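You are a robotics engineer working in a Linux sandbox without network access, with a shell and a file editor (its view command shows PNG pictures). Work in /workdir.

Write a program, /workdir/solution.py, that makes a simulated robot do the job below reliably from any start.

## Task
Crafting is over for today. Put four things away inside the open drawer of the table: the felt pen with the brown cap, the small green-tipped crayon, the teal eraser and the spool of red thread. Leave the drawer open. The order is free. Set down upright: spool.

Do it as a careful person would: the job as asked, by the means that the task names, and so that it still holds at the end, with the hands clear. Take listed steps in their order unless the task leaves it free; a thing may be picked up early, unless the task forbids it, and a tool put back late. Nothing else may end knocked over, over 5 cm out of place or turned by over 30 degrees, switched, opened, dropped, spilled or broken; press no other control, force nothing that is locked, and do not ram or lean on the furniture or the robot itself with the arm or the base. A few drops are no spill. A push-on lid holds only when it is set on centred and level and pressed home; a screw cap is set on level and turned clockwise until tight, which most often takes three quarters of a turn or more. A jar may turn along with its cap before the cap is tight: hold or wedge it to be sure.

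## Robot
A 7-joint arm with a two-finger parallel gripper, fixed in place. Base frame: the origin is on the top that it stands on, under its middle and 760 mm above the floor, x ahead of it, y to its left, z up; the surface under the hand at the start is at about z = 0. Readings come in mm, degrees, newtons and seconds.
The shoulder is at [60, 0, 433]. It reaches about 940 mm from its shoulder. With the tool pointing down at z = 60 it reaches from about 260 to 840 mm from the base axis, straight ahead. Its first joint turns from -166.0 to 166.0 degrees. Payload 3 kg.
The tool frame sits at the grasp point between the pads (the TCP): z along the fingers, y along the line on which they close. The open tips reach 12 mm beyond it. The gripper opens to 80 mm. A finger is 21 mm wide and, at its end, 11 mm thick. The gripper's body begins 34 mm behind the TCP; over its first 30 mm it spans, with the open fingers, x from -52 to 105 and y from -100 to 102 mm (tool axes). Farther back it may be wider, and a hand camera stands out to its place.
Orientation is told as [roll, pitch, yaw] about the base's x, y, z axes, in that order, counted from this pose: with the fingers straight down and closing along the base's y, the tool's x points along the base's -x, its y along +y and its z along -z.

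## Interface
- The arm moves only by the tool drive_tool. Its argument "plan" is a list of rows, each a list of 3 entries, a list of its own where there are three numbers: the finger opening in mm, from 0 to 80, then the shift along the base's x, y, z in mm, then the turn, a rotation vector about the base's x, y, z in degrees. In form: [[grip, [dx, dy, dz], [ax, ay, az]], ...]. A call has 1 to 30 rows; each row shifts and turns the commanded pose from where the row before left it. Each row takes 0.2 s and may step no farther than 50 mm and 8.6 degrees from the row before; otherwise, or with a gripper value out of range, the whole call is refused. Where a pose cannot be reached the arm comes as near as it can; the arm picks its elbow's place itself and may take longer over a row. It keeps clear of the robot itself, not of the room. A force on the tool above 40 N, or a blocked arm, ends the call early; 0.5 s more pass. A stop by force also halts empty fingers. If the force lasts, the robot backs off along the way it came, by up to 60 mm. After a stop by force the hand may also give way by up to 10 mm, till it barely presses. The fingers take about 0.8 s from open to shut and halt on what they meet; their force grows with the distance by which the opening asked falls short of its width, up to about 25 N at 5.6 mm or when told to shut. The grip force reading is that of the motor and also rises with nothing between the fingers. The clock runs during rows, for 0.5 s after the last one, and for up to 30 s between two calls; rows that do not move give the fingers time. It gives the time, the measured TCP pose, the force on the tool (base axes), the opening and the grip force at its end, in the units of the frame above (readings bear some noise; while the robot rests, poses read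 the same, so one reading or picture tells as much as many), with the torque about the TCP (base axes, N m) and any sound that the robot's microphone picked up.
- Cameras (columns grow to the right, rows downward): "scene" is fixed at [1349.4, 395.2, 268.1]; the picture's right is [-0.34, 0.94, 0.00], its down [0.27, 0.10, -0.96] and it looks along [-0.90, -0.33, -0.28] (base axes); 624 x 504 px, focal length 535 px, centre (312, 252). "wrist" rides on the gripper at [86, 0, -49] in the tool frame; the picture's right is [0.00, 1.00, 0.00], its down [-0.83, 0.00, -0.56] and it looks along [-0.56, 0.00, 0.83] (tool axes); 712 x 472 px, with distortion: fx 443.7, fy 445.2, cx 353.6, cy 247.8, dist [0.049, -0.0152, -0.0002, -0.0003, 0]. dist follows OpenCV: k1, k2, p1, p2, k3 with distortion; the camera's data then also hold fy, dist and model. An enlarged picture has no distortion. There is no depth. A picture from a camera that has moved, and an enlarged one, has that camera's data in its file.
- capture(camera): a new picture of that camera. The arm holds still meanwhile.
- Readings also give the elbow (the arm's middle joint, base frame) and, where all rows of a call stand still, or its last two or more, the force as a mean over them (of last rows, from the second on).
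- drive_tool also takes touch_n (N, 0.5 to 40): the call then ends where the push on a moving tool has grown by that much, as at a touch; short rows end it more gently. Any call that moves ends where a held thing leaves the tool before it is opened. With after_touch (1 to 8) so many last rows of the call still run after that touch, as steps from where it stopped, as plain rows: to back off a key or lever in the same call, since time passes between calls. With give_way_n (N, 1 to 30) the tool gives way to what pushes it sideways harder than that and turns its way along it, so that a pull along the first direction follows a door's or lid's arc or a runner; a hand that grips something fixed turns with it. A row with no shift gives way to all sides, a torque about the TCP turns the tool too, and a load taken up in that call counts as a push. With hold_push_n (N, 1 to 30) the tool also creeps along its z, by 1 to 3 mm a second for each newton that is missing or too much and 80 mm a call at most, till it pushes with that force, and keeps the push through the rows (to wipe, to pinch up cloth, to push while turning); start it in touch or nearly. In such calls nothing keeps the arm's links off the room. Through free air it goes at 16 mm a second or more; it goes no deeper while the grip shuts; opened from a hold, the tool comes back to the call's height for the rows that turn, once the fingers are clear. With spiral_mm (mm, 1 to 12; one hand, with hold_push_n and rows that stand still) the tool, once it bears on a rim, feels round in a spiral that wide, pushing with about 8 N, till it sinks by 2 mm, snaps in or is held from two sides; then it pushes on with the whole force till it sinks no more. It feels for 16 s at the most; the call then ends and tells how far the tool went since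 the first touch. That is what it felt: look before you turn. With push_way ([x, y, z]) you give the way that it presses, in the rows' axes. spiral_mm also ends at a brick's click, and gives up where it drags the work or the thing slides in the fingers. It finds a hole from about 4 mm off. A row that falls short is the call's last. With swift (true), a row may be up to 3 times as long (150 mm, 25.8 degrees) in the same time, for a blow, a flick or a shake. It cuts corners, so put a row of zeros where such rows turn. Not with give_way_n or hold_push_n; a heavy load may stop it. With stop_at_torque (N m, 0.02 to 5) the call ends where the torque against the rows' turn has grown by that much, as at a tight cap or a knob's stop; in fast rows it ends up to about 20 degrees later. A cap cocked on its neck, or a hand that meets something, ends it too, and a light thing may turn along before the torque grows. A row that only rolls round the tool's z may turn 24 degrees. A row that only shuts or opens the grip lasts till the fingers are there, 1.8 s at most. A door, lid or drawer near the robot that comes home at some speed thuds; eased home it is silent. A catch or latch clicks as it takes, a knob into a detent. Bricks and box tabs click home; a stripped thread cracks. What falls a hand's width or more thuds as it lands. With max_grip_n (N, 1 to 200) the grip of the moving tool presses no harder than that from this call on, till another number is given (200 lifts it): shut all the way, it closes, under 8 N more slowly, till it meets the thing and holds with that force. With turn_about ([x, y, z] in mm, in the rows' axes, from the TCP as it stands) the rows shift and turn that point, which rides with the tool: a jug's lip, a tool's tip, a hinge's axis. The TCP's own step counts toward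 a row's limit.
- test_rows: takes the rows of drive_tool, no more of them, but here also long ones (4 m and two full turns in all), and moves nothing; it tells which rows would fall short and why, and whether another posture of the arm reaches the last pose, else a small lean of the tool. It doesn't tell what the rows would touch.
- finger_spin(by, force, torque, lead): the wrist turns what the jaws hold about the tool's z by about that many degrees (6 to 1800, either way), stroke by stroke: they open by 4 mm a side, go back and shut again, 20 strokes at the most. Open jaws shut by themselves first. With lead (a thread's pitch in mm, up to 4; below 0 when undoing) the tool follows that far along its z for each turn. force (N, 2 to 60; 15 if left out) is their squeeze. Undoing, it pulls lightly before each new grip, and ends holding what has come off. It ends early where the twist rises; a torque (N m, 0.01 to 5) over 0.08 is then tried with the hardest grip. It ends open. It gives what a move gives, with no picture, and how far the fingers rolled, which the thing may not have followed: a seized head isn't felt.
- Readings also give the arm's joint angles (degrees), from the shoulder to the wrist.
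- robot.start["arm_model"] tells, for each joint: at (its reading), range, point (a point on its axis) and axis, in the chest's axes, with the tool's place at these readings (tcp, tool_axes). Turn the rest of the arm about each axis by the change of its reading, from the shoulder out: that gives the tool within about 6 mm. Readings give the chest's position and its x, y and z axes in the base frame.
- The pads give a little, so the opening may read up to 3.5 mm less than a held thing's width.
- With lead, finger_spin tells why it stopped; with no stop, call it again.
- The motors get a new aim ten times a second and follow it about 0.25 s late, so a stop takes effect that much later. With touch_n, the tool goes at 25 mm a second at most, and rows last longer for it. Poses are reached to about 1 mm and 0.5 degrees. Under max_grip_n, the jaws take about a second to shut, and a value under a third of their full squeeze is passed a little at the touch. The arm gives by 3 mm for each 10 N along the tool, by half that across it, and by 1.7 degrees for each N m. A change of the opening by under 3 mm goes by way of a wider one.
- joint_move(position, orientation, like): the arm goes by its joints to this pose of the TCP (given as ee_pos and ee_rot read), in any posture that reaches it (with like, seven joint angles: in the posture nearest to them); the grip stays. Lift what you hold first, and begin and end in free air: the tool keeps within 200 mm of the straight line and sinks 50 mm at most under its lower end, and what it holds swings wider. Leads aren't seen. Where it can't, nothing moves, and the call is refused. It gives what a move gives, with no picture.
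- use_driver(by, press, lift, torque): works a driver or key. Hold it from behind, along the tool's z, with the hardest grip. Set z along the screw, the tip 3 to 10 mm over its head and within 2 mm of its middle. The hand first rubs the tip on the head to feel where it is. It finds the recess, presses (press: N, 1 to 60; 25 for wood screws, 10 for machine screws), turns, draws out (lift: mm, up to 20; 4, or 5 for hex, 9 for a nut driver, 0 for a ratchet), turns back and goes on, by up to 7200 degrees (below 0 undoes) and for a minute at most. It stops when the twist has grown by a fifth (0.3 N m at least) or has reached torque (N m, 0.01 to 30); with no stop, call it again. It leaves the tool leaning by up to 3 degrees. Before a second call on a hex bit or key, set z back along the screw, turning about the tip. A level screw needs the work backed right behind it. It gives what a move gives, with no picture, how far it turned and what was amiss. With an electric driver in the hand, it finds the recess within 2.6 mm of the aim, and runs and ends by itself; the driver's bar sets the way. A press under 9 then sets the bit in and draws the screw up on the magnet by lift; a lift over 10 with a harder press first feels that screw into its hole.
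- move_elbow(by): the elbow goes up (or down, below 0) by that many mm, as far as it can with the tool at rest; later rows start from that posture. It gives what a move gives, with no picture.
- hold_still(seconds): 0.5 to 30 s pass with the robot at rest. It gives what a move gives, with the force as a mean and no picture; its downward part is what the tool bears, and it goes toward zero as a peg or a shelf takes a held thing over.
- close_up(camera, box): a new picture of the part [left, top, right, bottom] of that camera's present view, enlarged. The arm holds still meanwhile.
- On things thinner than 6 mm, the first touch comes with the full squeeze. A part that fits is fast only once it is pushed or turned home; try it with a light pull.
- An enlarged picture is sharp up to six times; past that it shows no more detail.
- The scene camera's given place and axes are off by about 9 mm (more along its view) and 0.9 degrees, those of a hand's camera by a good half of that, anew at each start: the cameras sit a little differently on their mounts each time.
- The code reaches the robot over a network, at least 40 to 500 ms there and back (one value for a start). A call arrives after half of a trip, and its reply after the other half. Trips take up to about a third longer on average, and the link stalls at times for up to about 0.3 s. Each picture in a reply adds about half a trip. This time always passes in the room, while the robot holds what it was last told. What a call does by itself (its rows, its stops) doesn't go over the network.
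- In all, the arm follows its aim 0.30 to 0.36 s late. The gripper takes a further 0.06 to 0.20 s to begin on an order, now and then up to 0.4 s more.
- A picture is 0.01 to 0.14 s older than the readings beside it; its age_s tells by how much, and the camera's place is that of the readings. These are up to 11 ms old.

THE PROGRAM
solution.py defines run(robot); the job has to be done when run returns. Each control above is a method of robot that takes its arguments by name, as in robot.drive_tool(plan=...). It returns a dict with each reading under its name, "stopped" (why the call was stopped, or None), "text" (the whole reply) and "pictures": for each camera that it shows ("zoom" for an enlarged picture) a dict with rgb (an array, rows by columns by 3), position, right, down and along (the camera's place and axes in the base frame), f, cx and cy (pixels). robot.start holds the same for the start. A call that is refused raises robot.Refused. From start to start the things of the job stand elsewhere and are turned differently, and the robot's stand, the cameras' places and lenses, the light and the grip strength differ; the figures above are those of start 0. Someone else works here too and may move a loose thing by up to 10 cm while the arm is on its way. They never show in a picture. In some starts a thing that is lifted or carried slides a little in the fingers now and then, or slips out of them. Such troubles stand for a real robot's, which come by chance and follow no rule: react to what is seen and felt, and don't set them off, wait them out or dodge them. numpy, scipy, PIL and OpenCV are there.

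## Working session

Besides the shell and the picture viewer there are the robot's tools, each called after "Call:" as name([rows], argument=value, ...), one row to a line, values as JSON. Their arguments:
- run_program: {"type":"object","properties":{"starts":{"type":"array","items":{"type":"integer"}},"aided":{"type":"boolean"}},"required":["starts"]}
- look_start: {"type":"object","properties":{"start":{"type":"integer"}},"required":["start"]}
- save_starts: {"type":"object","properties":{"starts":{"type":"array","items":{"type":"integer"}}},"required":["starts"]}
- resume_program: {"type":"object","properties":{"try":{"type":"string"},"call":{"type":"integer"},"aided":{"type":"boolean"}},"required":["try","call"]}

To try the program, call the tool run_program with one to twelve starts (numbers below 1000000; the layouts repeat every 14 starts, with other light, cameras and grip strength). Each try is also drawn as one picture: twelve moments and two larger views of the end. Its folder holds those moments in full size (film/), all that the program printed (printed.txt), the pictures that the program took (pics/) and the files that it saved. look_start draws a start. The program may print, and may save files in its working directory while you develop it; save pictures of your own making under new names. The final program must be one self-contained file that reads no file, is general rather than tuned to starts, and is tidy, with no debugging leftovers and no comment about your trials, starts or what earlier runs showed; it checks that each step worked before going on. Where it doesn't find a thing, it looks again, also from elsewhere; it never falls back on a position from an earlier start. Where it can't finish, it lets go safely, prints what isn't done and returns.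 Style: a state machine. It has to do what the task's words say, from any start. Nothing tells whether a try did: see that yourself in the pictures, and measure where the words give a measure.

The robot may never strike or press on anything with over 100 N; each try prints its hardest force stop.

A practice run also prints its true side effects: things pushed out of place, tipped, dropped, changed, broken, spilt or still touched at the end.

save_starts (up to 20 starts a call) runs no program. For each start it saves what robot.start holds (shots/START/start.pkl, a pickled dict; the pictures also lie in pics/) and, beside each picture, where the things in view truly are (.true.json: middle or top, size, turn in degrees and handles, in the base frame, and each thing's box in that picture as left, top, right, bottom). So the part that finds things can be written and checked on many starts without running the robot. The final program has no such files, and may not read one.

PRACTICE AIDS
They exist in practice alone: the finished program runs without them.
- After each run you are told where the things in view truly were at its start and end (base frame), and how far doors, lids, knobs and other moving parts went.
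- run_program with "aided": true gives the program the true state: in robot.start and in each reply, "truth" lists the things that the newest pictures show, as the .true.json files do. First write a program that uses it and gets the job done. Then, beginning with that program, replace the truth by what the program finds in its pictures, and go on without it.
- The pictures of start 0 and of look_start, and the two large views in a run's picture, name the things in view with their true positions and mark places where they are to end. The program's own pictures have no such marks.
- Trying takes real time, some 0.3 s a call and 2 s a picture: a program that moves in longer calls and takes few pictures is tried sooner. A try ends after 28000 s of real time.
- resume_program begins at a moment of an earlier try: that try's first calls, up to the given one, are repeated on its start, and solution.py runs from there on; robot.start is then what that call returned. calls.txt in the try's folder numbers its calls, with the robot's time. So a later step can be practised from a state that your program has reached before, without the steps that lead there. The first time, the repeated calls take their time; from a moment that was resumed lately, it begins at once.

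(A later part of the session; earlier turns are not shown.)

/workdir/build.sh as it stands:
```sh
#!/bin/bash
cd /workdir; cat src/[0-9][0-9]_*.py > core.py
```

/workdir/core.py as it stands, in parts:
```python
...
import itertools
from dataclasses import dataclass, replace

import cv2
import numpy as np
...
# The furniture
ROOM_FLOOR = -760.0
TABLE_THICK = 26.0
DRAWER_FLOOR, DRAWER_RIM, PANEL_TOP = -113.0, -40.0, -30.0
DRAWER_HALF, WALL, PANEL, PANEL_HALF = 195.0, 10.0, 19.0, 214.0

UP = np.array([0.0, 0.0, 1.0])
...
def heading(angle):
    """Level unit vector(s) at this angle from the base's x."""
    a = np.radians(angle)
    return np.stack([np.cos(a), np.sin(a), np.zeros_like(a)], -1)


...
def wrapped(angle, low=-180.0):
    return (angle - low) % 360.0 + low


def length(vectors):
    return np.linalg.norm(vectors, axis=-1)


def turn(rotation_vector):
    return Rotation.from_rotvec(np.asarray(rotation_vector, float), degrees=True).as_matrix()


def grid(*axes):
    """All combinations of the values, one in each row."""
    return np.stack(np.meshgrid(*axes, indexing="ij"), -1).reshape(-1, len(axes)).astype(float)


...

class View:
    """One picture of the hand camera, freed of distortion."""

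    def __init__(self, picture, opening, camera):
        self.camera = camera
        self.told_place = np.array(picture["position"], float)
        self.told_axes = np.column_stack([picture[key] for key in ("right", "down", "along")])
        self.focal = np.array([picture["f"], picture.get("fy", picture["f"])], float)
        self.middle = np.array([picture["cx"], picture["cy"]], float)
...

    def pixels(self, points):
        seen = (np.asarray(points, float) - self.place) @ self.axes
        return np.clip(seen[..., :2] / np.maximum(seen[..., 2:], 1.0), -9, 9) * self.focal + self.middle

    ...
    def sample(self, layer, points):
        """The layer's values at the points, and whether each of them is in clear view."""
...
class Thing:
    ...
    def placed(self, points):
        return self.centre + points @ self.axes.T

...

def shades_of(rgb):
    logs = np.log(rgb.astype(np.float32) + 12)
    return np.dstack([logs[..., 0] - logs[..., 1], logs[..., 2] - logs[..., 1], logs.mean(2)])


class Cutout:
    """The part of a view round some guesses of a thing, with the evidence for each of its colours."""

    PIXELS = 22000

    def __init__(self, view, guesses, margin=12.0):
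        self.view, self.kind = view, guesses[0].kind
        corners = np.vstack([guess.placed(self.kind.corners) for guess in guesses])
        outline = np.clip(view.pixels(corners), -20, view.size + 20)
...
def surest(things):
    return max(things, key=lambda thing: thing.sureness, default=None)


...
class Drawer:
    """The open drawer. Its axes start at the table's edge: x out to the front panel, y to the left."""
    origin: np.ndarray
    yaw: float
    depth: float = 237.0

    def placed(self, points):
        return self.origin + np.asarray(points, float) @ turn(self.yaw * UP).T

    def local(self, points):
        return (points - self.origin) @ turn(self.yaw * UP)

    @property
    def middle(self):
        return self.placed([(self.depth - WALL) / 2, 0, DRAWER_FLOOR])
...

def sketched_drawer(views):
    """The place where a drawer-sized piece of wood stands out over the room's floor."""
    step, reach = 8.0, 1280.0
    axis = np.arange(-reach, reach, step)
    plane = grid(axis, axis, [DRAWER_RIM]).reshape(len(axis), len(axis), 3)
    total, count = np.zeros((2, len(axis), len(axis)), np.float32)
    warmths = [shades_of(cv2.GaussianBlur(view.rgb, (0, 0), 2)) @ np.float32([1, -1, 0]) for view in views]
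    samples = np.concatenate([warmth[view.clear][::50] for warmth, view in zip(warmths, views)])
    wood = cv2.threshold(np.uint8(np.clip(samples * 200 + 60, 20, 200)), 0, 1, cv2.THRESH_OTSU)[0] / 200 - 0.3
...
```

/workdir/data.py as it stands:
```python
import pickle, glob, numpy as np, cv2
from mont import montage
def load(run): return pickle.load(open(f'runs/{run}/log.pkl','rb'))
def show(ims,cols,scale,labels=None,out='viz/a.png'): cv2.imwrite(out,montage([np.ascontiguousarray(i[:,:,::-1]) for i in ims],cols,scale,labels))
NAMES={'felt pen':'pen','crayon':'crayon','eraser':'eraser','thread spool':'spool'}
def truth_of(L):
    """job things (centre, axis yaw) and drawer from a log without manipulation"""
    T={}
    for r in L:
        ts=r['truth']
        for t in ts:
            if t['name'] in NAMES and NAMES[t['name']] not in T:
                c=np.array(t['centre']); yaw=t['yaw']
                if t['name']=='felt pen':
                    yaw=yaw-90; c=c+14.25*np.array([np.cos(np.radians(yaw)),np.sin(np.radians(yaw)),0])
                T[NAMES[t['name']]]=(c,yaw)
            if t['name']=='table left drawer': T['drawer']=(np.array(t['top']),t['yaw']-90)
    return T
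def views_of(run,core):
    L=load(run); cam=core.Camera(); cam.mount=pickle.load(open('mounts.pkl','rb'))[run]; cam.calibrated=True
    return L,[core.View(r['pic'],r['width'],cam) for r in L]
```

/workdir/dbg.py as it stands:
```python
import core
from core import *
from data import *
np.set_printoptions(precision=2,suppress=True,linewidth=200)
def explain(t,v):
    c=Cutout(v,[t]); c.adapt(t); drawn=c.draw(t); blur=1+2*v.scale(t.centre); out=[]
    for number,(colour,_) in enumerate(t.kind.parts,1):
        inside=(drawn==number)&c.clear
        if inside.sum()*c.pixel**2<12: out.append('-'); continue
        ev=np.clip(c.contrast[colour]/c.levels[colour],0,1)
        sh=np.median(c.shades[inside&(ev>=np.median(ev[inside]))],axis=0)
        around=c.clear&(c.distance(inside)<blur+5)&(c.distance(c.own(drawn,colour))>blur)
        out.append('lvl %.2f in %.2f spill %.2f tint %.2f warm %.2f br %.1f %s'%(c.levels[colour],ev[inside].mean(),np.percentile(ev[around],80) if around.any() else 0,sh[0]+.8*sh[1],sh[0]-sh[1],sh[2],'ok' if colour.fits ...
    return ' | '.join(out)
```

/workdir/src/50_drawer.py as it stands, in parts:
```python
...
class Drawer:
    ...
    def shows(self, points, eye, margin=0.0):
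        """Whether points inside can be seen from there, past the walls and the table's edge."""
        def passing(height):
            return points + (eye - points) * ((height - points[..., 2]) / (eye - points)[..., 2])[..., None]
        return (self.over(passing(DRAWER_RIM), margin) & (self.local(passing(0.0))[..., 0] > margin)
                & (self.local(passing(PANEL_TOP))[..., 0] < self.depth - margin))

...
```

View /workdir/viz/a.png

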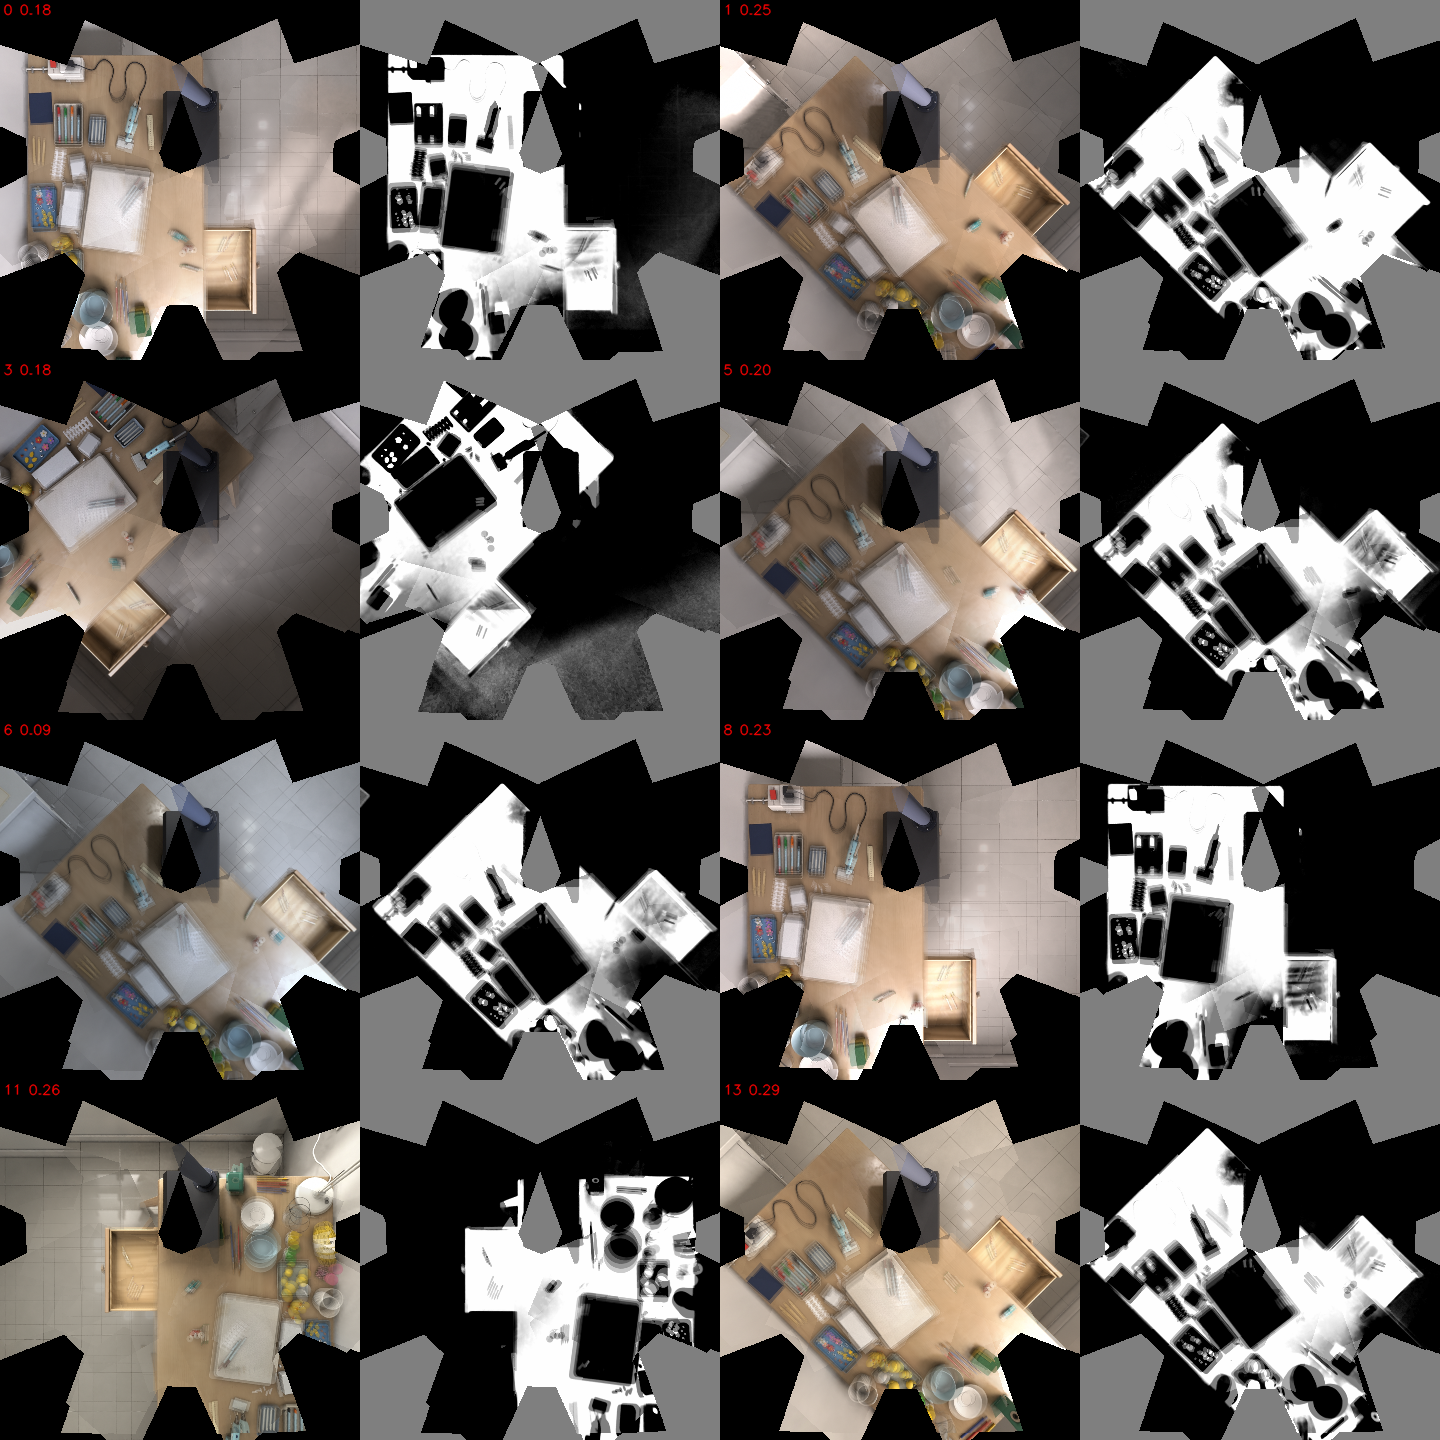

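```bash
cd /workdir && python3 - <<'E'
from dbg import *
ims=[];lab=[]
for s in (0,1,9):
    L,V=views_of(f'007_start{s}',core); T=truth_of(L); dc,dy=T['drawer']
    d=Drawer((dc-80*heading(dy))*[1,1,0],dy)
    for v in V[11:13]:
        xs=np.arange(-40,290,.8); ys=np.arange(-250,250,.8)
        P=d.placed(grid(xs,ys,[-40]).reshape(len(xs),len(ys),3)); im,c=v.sample(v.rgb,P); im=im.copy()
        for y in (-205,-195,195,205): im[60:330:6,int((y+250)/.8)]=(255,0,0)
        ims.append(im); lab.append(f'{s} cam {np.round(d.local(v.place))}')
show(ims,2,1.0,lab)
E
```

```text
(no output)
```

View /workdir/viz/a.png

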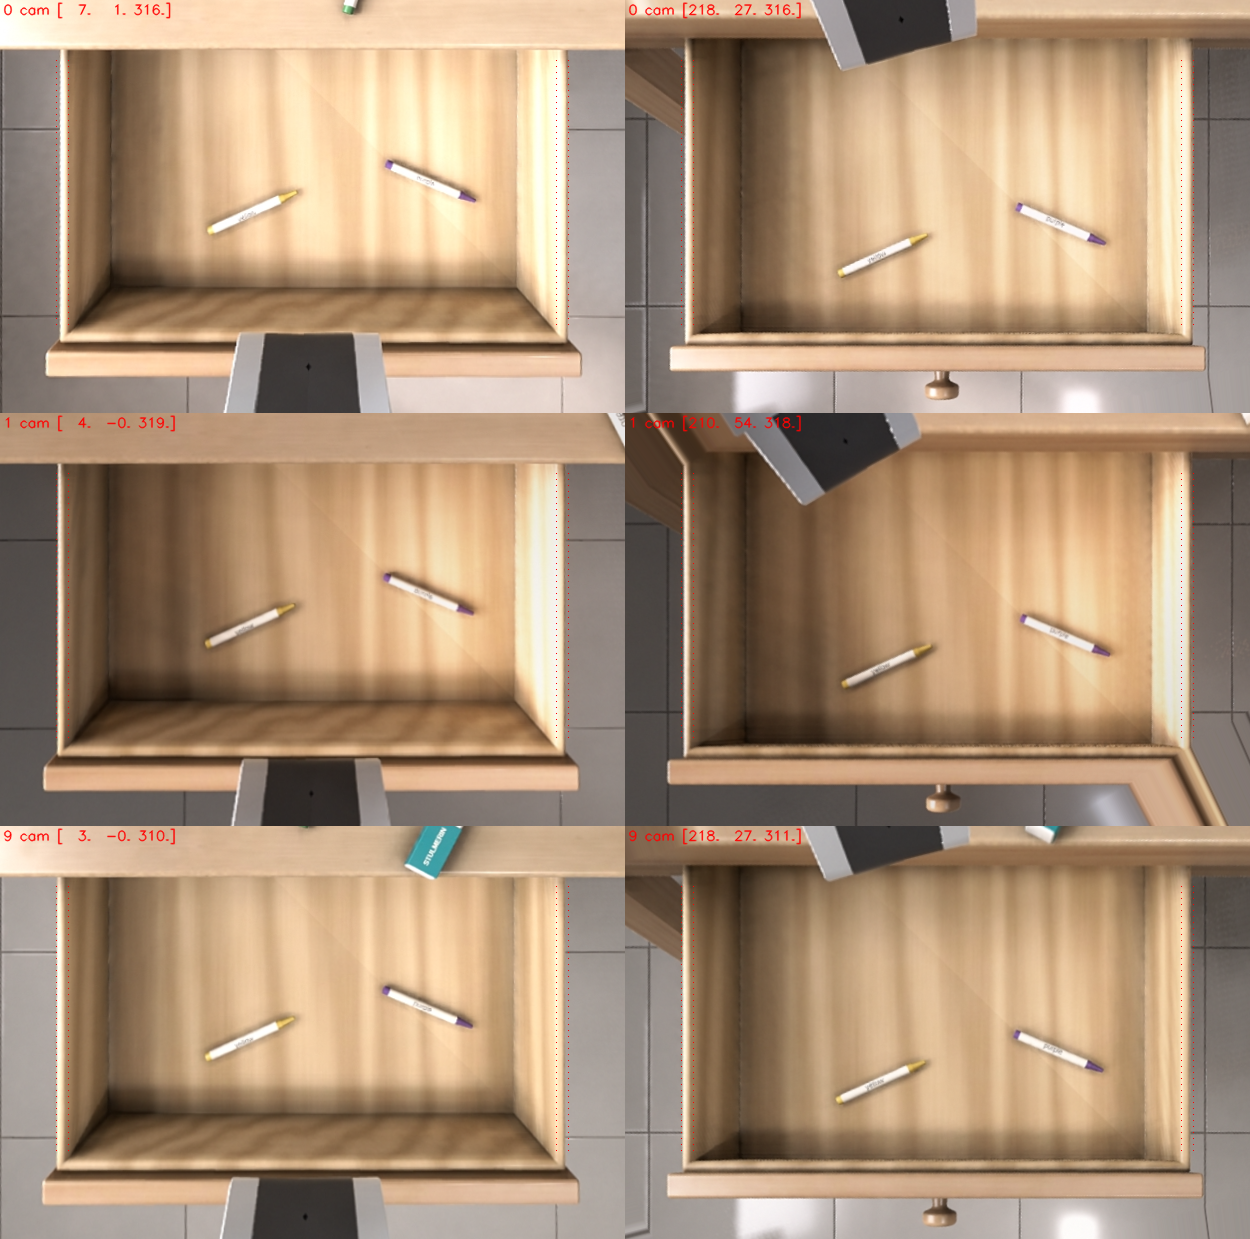

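```bash
cd /workdir && python3 - <<'E'
s=open('src/50_drawer.py').read()
a=s.index('def sketched_drawer(')
s=s[:a]+'''def sketched_drawers(views):
    """The places where a drawer-sized piece of wood seems to stand out over the room's floor."""
    step, reach = 8.0, 1280.0
    axis = np.arange(-reach, reach, step)
    plane = grid(axis, axis, [DRAWER_RIM]).reshape(len(axis), len(axis), 3)
    warmths = [shades_of(cv2.GaussianBlur(view.rgb, (0, 0), 2)) @ np.float32([1, -1, 0]) for view in views]
    samples = np.concatenate([warmth[view.clear][::50] for warmth, view in zip(warmths, views)])
    wood = cv2.threshold(np.uint8(np.clip(samples * 200 + 60, 20, 200)), 0, 1, cv2.THRESH_OTSU)[0] / 200 - 0.3
    total, count = np.zeros((2, len(axis), len(axis)), np.float32)
    for view, warmth in zip(views, warmths):
        glare = view.rgb.max(2) > 240
        values, clear = view.sample(np.clip((warmth - wood) / 0.08, np.where(glare, 0.3, -1), 1), plane)
        total += values * clear
        count += clear
    woodiness = total / np.maximum(count, 1)

    near = np.arange(-352.0, 353.0, step)
    matches = []
    for yaw in np.arange(-180.0, 180.0, 3.0):
        x, y, _ = (grid(near, near, [0]) @ turn(yaw * UP)).T
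        front = Drawer.depth + PANEL
        inside = (x > 0) & (x < front) & (np.abs(y) < DRAWER_HALF + WALL)
        beside = (x > 0) & (x < front + 50) & (np.abs(y) < DRAWER_HALF + WALL + 50) & ~inside
        behind = (x < 0) & (x > -50) & (np.abs(y) < 330)
        pattern = inside / inside.sum() - beside / beside.sum() + 0.3 * behind / behind.sum()
        match = cv2.filter2D(woodiness, -1, np.float32(pattern).reshape(len(near), -1), borderType=cv2.BORDER_CONSTANT)
        cell = np.unravel_index(match.argmax(), match.shape)
        matches.append((match[cell], Drawer(plane[cell] * [1, 1, 0], yaw)))
    drawers = []
    for _, drawer in sorted(matches, key=lambda entry: -entry[0]):
        if all(abs(wrapped(drawer.yaw - other.yaw)) > 10 for other in drawers):
            drawers.append(drawer)
    return drawers[:8]


def fitted_drawer(drawer, views, swing, shift):
    """The drawer with its outline laid on the edges in the views; its sureness is that of the faintest line."""
    def lines(xs, ys, z):
        points = grid(xs, ys, [z]).reshape(len(xs), len(ys), 3)
        return points if len(xs) < len(ys) else points.swapaxes(0, 1)

    outer = DRAWER_HALF + WALL - ROUNDING
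    table = lines([-ROUNDING], np.linspace(-320, 320, 40), -5.0)
    sides = lines(np.linspace(25, drawer.depth - 25, 40), [-outer, outer], DRAWER_RIM)
    front = lines([drawer.depth, drawer.depth + PANEL - ROUNDING], np.linspace(-200, 200, 40), PANEL_TOP)
    views = [view for view in views if view.sample(view.edges, drawer.placed(np.vstack([sides, front])))[1].any()]
    shifts = np.linspace(-shift, shift, 41)
    results = [replace(drawer, sureness=0.0)]
    for yaw in drawer.yaw + np.linspace(-swing, swing, 25 if views else 0):
        trial, found, strengths = replace(drawer, yaw=yaw), [], []
        for group, way in ((table, [1, 0, 0]), (sides, [0, 1, 0]), (front, [1, 0, 0])):
            points = trial.placed(group + np.outer(shifts, way)[:, None, None])
            values, clear = np.array([view.sample(view.edges, points) for view in views]).swapaxes(0, 1)
            strength = ((values * clear).sum((0, 3)) / np.maximum(clear.sum((0, 3)), 20)).mean(1)
            found.append(shifts[strength.argmax()])
            strengths.append(strength.max())
        results.append(Drawer(trial.placed([found[0], found[1], 0]), yaw, drawer.depth + found[2] - found[0],
                              float(np.prod(strengths) ** (1 / 3))))
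    return surest(results)


def found_drawer(views):
    rough = surest(fitted_drawer(drawer, views, 8, 40) for drawer in sketched_drawers(views))
    return fitted_drawer(rough, views, 3, 20)
'''
s=s.replace("    depth: float = 237.0\n","    depth: float = 237.0\n    sureness: float = 0.0\n")
s=s.replace('''"""The drawer with its outline laid on the edges in the views; its sureness is that of the faintest line."""''','''"""The drawer, turned and shifted within these limits till its outline lies on edges in the views."""''')
open('src/50_drawer.py','w').write(s)
s=open('src/30_camera.py').read()
s=s.replace('''    def pixels(self, points):''','''    @cached_property
    def edges(self):
        """From 0 to 1, how sharply the colour changes at each pixel."""
        shades = shades_of(cv2.GaussianBlur(self.rgb, (0, 0), 0.9)) * np.float32([2.5, 2.5, 1])
        slopes = np.dstack([cv2.Sobel(shades, -1, *order, scale=0.125) for order in ((1, 0), (0, 1))])
        return np.tanh(length(slopes) / 0.14)

    def pixels(self, points):''')
t=open('src/40_things.py').read()
a=t.index('def shades_of('); b=t.index('class Cutout')
fn=t[a:b].replace('def shades_of(rgb):\n','def shades_of(rgb):\n    """log(R/G), log(B/G) and log brightness of each pixel."""\n')
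open('src/40_things.py','w').write(t[:a]+t[b:])
s=s.replace('class View:',fn+'class View:')
open('src/30_camera.py','w').write(s)
s=open('src/10_head.py').read()
s=s.replace("from dataclasses import dataclass, replace\n","from dataclasses import dataclass, replace\nfrom functools import cached_property\n")
s=s.replace('''ROOM_FLOOR = -760.0
TABLE_THICK = 26.0
''','')
s=s.replace("DRAWER_HALF, WALL, PANEL, PANEL_HALF = 195.0, 10.0, 19.0, 214.0","DRAWER_HALF, WALL, PANEL, ROUNDING = 195.0, 10.0, 19.0, 2.0")
open('src/10_head.py','w').write(s)
E
./build.sh; cat > evaldrawer.py <<'E'
import core, sys, time
from core import *
from data import *
from multiprocessing import Pool
cv2.setNumThreads(1); np.set_printoptions(precision=1,suppress=True,linewidth=200)
def one(s):
    L,V=views_of(f'007_start{s}',core); T=truth_of(L); dc,dy=T['drawer']
    true=Drawer((dc-80*heading(dy))*[1,1,0],dy)
    err=lambda d: np.array([*true.local(d.origin)[:2],wrapped(d.yaw-dy),d.depth-237])
    t=time.time(); D=sketched_drawers(V[:11]); F=[fitted_drawer(d,V[:11],8,40) for d in D]
    d1=fitted_drawer(surest(F),V[:11],3,20); t1=time.time()-t
    d2=fitted_drawer(d1,V[11:13],1.5,10)
    d3=fitted_drawer(d1,V[:13],1.5,10)
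    return f'{s} {[round(f.sureness*100) for f in F]} {err(d1)} {d1.sureness:.2f} {err(d2)} {d2.sureness:.2f} {err(d3)} {d3.sureness:.2f} t {t1:.1f}'
if __name__=='__main__':
    with Pool(2) as p: print('\n'.join(p.map(one,(0,1,2,3,4,5,6,7,8,9,11,13),1)))
E
python3 evaldrawer.py
```

```text
0 [73, 61, 48, 26, 36, 42, 33, 25] [ 1.   1.  -0.2 -1. ] 0.75 [ 1.   0.5  0.1 -2. ] 0.69 [ 1.   0.5 -0.  -1.5] 0.73 t 4.8
1 [80, 45, 48, 34, 22, 24, 28, 37] [ 3.  -2.6  0.2 -3. ] 0.79 [ 1.5 -2.1  0.2 -1.5] 0.72 [ 2.5 -2.1  0.1 -2.5] 0.77 t 5.0
2 [75, 45, 43, 33, 31, 29, 25, 25] [ 2.  -1.4  0.  -1. ] 0.75 [ 1.5 -0.4  0.1 -1. ] 0.69 [ 2.  -0.9  0.  -1.5] 0.73 t 5.0
3 [80, 23, 25, 31, 19, 20, 69, 19] [ 0.9 -2.3 -0.1 -1. ] 0.81 [ 0.4 -2.3  0.  -0.5] 0.73 [ 0.4 -1.8 -0.1 -1. ] 0.78 t 4.9
4 [59, 41, 39, 31, 35, 33, 25, 23] [ 1.3  0.9  0.  -2. ] 0.60 [-0.2 -0.1  0.2 -0.5] 0.58 [ 1.3  0.4  0.  -1.5] 0.59 t 4.9
5 [74, 48, 28, 46, 36, 25, 24, 27] [ 3.  -0.4  0.  -3. ] 0.75 [ 0.5 -0.9  0.  -1.5] 0.65 [ 1.5 -0.4 -0.1 -2. ] 0.70 t 4.6
6 [71, 22, 22, 30, 24, 45, 44, 33] [ 3.   0.6  0.  -4. ] 0.72 [ 1.  -0.4  0.1 -1.5] 0.63 [ 1.5  0.1  0.  -2.5] 0.68 t 4.7
7 [71, 46, 44, 38, 27, 33, 33, 36] [ 3.  -0.8  0.  -4. ] 0.72 [ 2.5 -0.8  0.  -2.5] 0.68 [ 2.5 -0.8  0.  -3. ] 0.70 t 4.6
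8 [37, 26, 74, 27, 36, 46, 35, 48] [ 1.   0.  -0.2 -1. ] 0.75 [ 1.5  0.   0.1 -2. ] 0.66 [ 1.5  0.5 -0.1 -2. ] 0.71 t 4.1
9 [73, 47, 47, 33, 27, 27, 23, 32] [ 2.  -1.8 -0.2 -2. ] 0.74 [ 2.  -1.8  0.1 -2. ] 0.64 [ 2.  -1.8 -0.1 -2. ] 0.69 t 4.4
11 [63, 36, 55, 26, 29, 27, 24, 39] [ 0.1  2.  -0.1 -1. ] 0.65 [-1.4 -0.5 -0.1  1. ] 0.63 [ 0.1 -1.  -0.1 -0.5] 0.63 t 4.8
13 [72, 45, 45, 21, 20, 28, 20, 33] [ 2.3 -1.6  0.  -2. ] 0.72 [ 1.3 -1.6  0.2 -2. ] 0.66 [ 1.8 -1.6  0.  -2. ] 0.70 t 4.5
```

```bash
cd /workdir && cat >> src/50_drawer.py <<'E'


def clutter(drawer, views):
    """Level rectangles (middle, size, yaw) round whatever lies on the drawer's floor."""
    step = 1.5
    xs, ys = np.arange(-40, drawer.depth, step), np.arange(-DRAWER_HALF, DRAWER_HALF, step)
    floor = drawer.placed(grid(xs, ys, [DRAWER_FLOOR + 5]).reshape(len(xs), len(ys), 3))
    window = cv2.getStructuringElement(cv2.MORPH_ELLIPSE, (19, 19))
    total, count = np.zeros((2, len(xs), len(ys)))
    for view in views:
        rgb, clear = view.sample(view.rgb, floor)
        clear &= drawer.shows(floor, view.place, 4) & (drawer.local(floor)[..., 0] < drawer.depth - WALL - 4)
        blueness = cv2.GaussianBlur(shades_of(rgb)[..., 1], (0, 0), 0.8)
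        blueness[~clear] = blueness.max()
        total += clear * cv2.morphologyEx(blueness, cv2.MORPH_TOPHAT, window)
        count += clear
    contrast = total / np.maximum(count, 1)
    if DEBUG is not None: DEBUG.append((contrast,rgb))
    _, labels = cv2.connectedComponents((contrast > 0.07).view(np.uint8))
    boxes = []
    for label in np.unique(labels[contrast > 0.12]):
        patch = (labels == label) & (contrast > 0.45 * np.percentile(contrast[labels == label], 90))
        if patch.sum() * step ** 2 > 80:
            middle, size, yaw = cv2.minAreaRect(floor[patch][:, :2].astype(np.float32))
            boxes.append((middle, size, yaw))
    return boxes
DEBUG=None
E
./build.sh; python3 - <<'E'
from dbg import *
ims=[];lab=[]
for s in (0,1,2,3,4,5,6,7,8,9,11,13):
    L,V=views_of(f'007_start{s}',core); T=truth_of(L); dc,dy=T['drawer']
    d=Drawer((dc-80*heading(dy))*[1,1,0],dy); core.DEBUG=[]
    B=clutter(d,V[11:13]); c,rgb=core.DEBUG[0]; rgb=rgb.copy()
    for b in B:
        p=cv2.boxPoints(b); q=d.local(np.c_[p,np.zeros(4)]); cv2.polylines(rgb,[np.int32(np.c_[(q[:,1]+195)/1.5,(q[:,0]+40)/1.5])],True,(255,0,0))
    ims+=[rgb,np.dstack([np.uint8(np.clip(c/0.3,0,1)*255)]*3)]; lab+=[s,'']
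show(ims,6,1.0,lab)
E
```

```text
(no output)
```

View /workdir/viz/a.png

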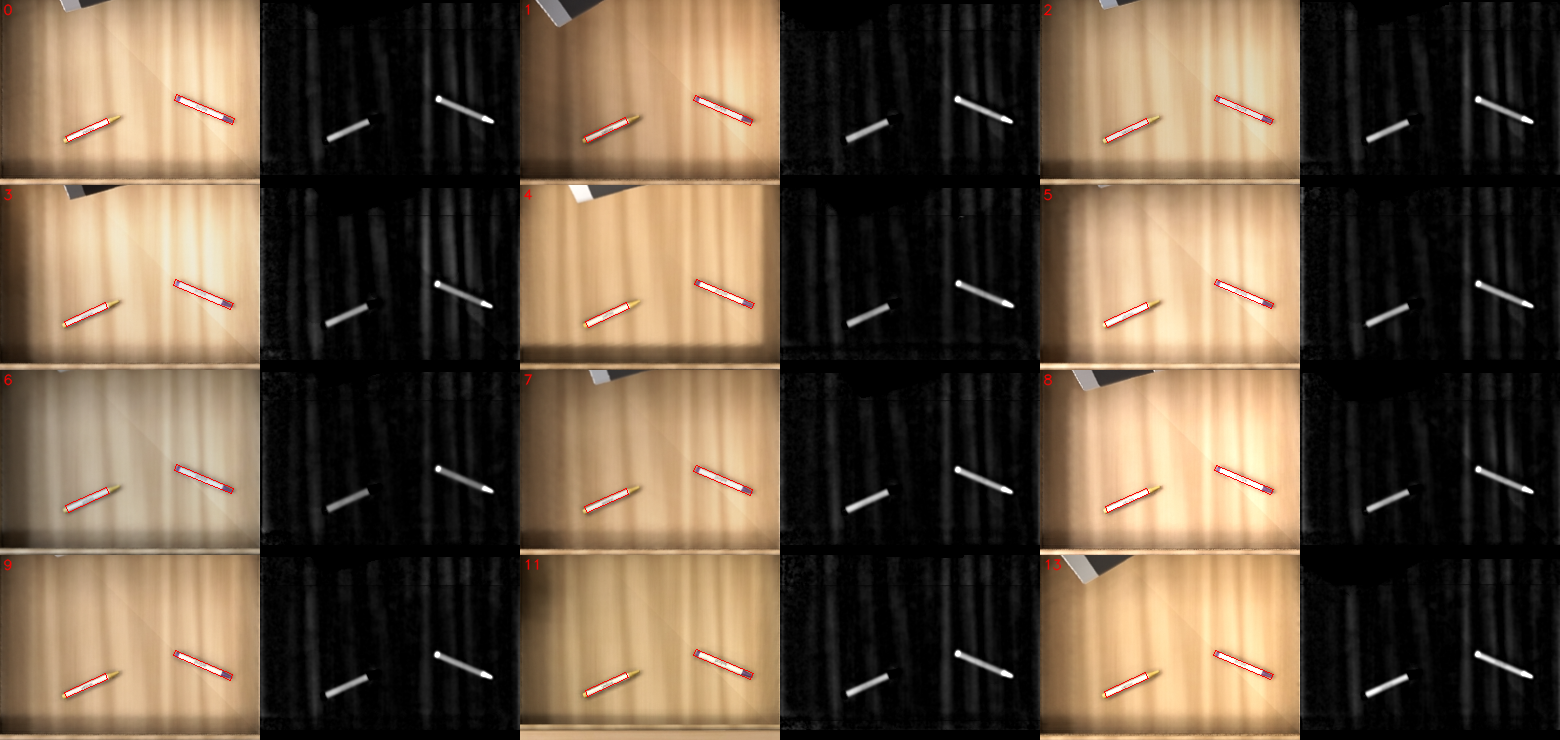

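```bash
cd /workdir && python3 - <<'E'
s=open('src/50_drawer.py').read()
a=s.index('def clutter(')
s=s[:a]+'''def clutter(drawer, views):
    """Level rectangles (middle, size, yaw) round whatever lies on the drawer's floor."""
    xs, ys = np.arange(-40.0, drawer.depth - WALL - 10), np.arange(10 - DRAWER_HALF, DRAWER_HALF - 10)
    floor = drawer.placed(grid(xs, ys, [DRAWER_FLOOR + 5]).reshape(len(xs), len(ys), 3))
    total, count = np.zeros((2, len(xs), len(ys)))
    for view in views:
        edges, clear = view.sample(view.edges, floor)
        clear &= drawer.shows(floor, view.place, 8)
        total += clear * edges
        count += clear
    sharpness = total / np.maximum(count, 1)
    if DEBUG is not None: DEBUG.append((sharpness,view.sample(view.rgb,floor)[0]))
    outlines = cv2.morphologyEx((sharpness > 0.3).view(np.uint8), cv2.MORPH_CLOSE, np.ones((7, 7), np.uint8))
    _, labels, stats, _ = cv2.connectedComponentsWithStats(outlines)
    return [cv2.minAreaRect(floor[labels == label][:, :2].astype(np.float32))
            for label in np.flatnonzero(stats[:, cv2.CC_STAT_AREA] > 60) if label > 0]
DEBUG=None
'''
open('src/50_drawer.py','w').write(s)
E
./build.sh; python3 - <<'E'
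from dbg import *
ims=[];lab=[]
for s in (0,1,2,3,4,5,6,7,8,9,11,13):
    L,V=views_of(f'007_start{s}',core); T=truth_of(L); dc,dy=T['drawer']
    d=Drawer((dc-80*heading(dy))*[1,1,0],dy); core.DEBUG=[]
    B=clutter(d,V[11:13]); c,rgb=core.DEBUG[0]; rgb=rgb.copy()
    for b in B:
        p=cv2.boxPoints(b); q=d.local(np.c_[p,np.zeros(4)]); cv2.polylines(rgb,[np.int32(np.c_[(q[:,1]+185),(q[:,0]+40)])],True,(255,0,0))
    ims+=[rgb,np.dstack([np.uint8(np.clip(c/0.6,0,1)*255)]*3)]; lab+=[s,'']
    print(s,[np.round(sorted(b[1])).tolist() for b in B])
show(ims,6,0.7,lab)
E
```

```text
0 [[10.0, 29.0], [4.0, 41.0], [76.0, 94.0], [18.0, 102.0], [19.0, 23.0], [6.0, 11.0]]
1 [[8.0, 22.0], [64.0, 92.0], [22.0, 102.0], [21.0, 73.0]]
2 [[2.0, 41.0], [71.0, 91.0], [20.0, 102.0], [21.0, 41.0]]
3 [[7.0, 67.0], [39.0, 247.0], [4.0, 58.0], [4.0, 65.0], [84.0, 134.0], [5.0, 31.0], [5.0, 28.0], [18.0, 103.0]]
4 [[198.0, 432.0], [19.0, 102.0], [19.0, 99.0]]
5 [[10.0, 25.0], [37.0, 239.0], [53.0, 106.0], [20.0, 102.0]]
6 [[10.0, 37.0], [20.0, 99.0], [18.0, 101.0], [23.0, 38.0]]
7 [[8.0, 37.0], [21.0, 99.0], [20.0, 101.0], [19.0, 39.0]]
8 [[8.0, 44.0], [4.0, 37.0], [93.0, 186.0], [2.0, 26.0], [13.0, 121.0], [37.0, 103.0], [36.0, 65.0]]
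9 [[20.0, 99.0], [20.0, 100.0], [18.0, 38.0]]
11 [[18.0, 57.0], [7.0, 49.0], [3.0, 30.0], [17.0, 19.0], [23.0, 103.0], [21.0, 102.0], [21.0, 42.0], [10.0, 17.0]]
13 [[5.0, 20.0], [87.0, 164.0], [20.0, 102.0], [17.0, 40.0]]
```

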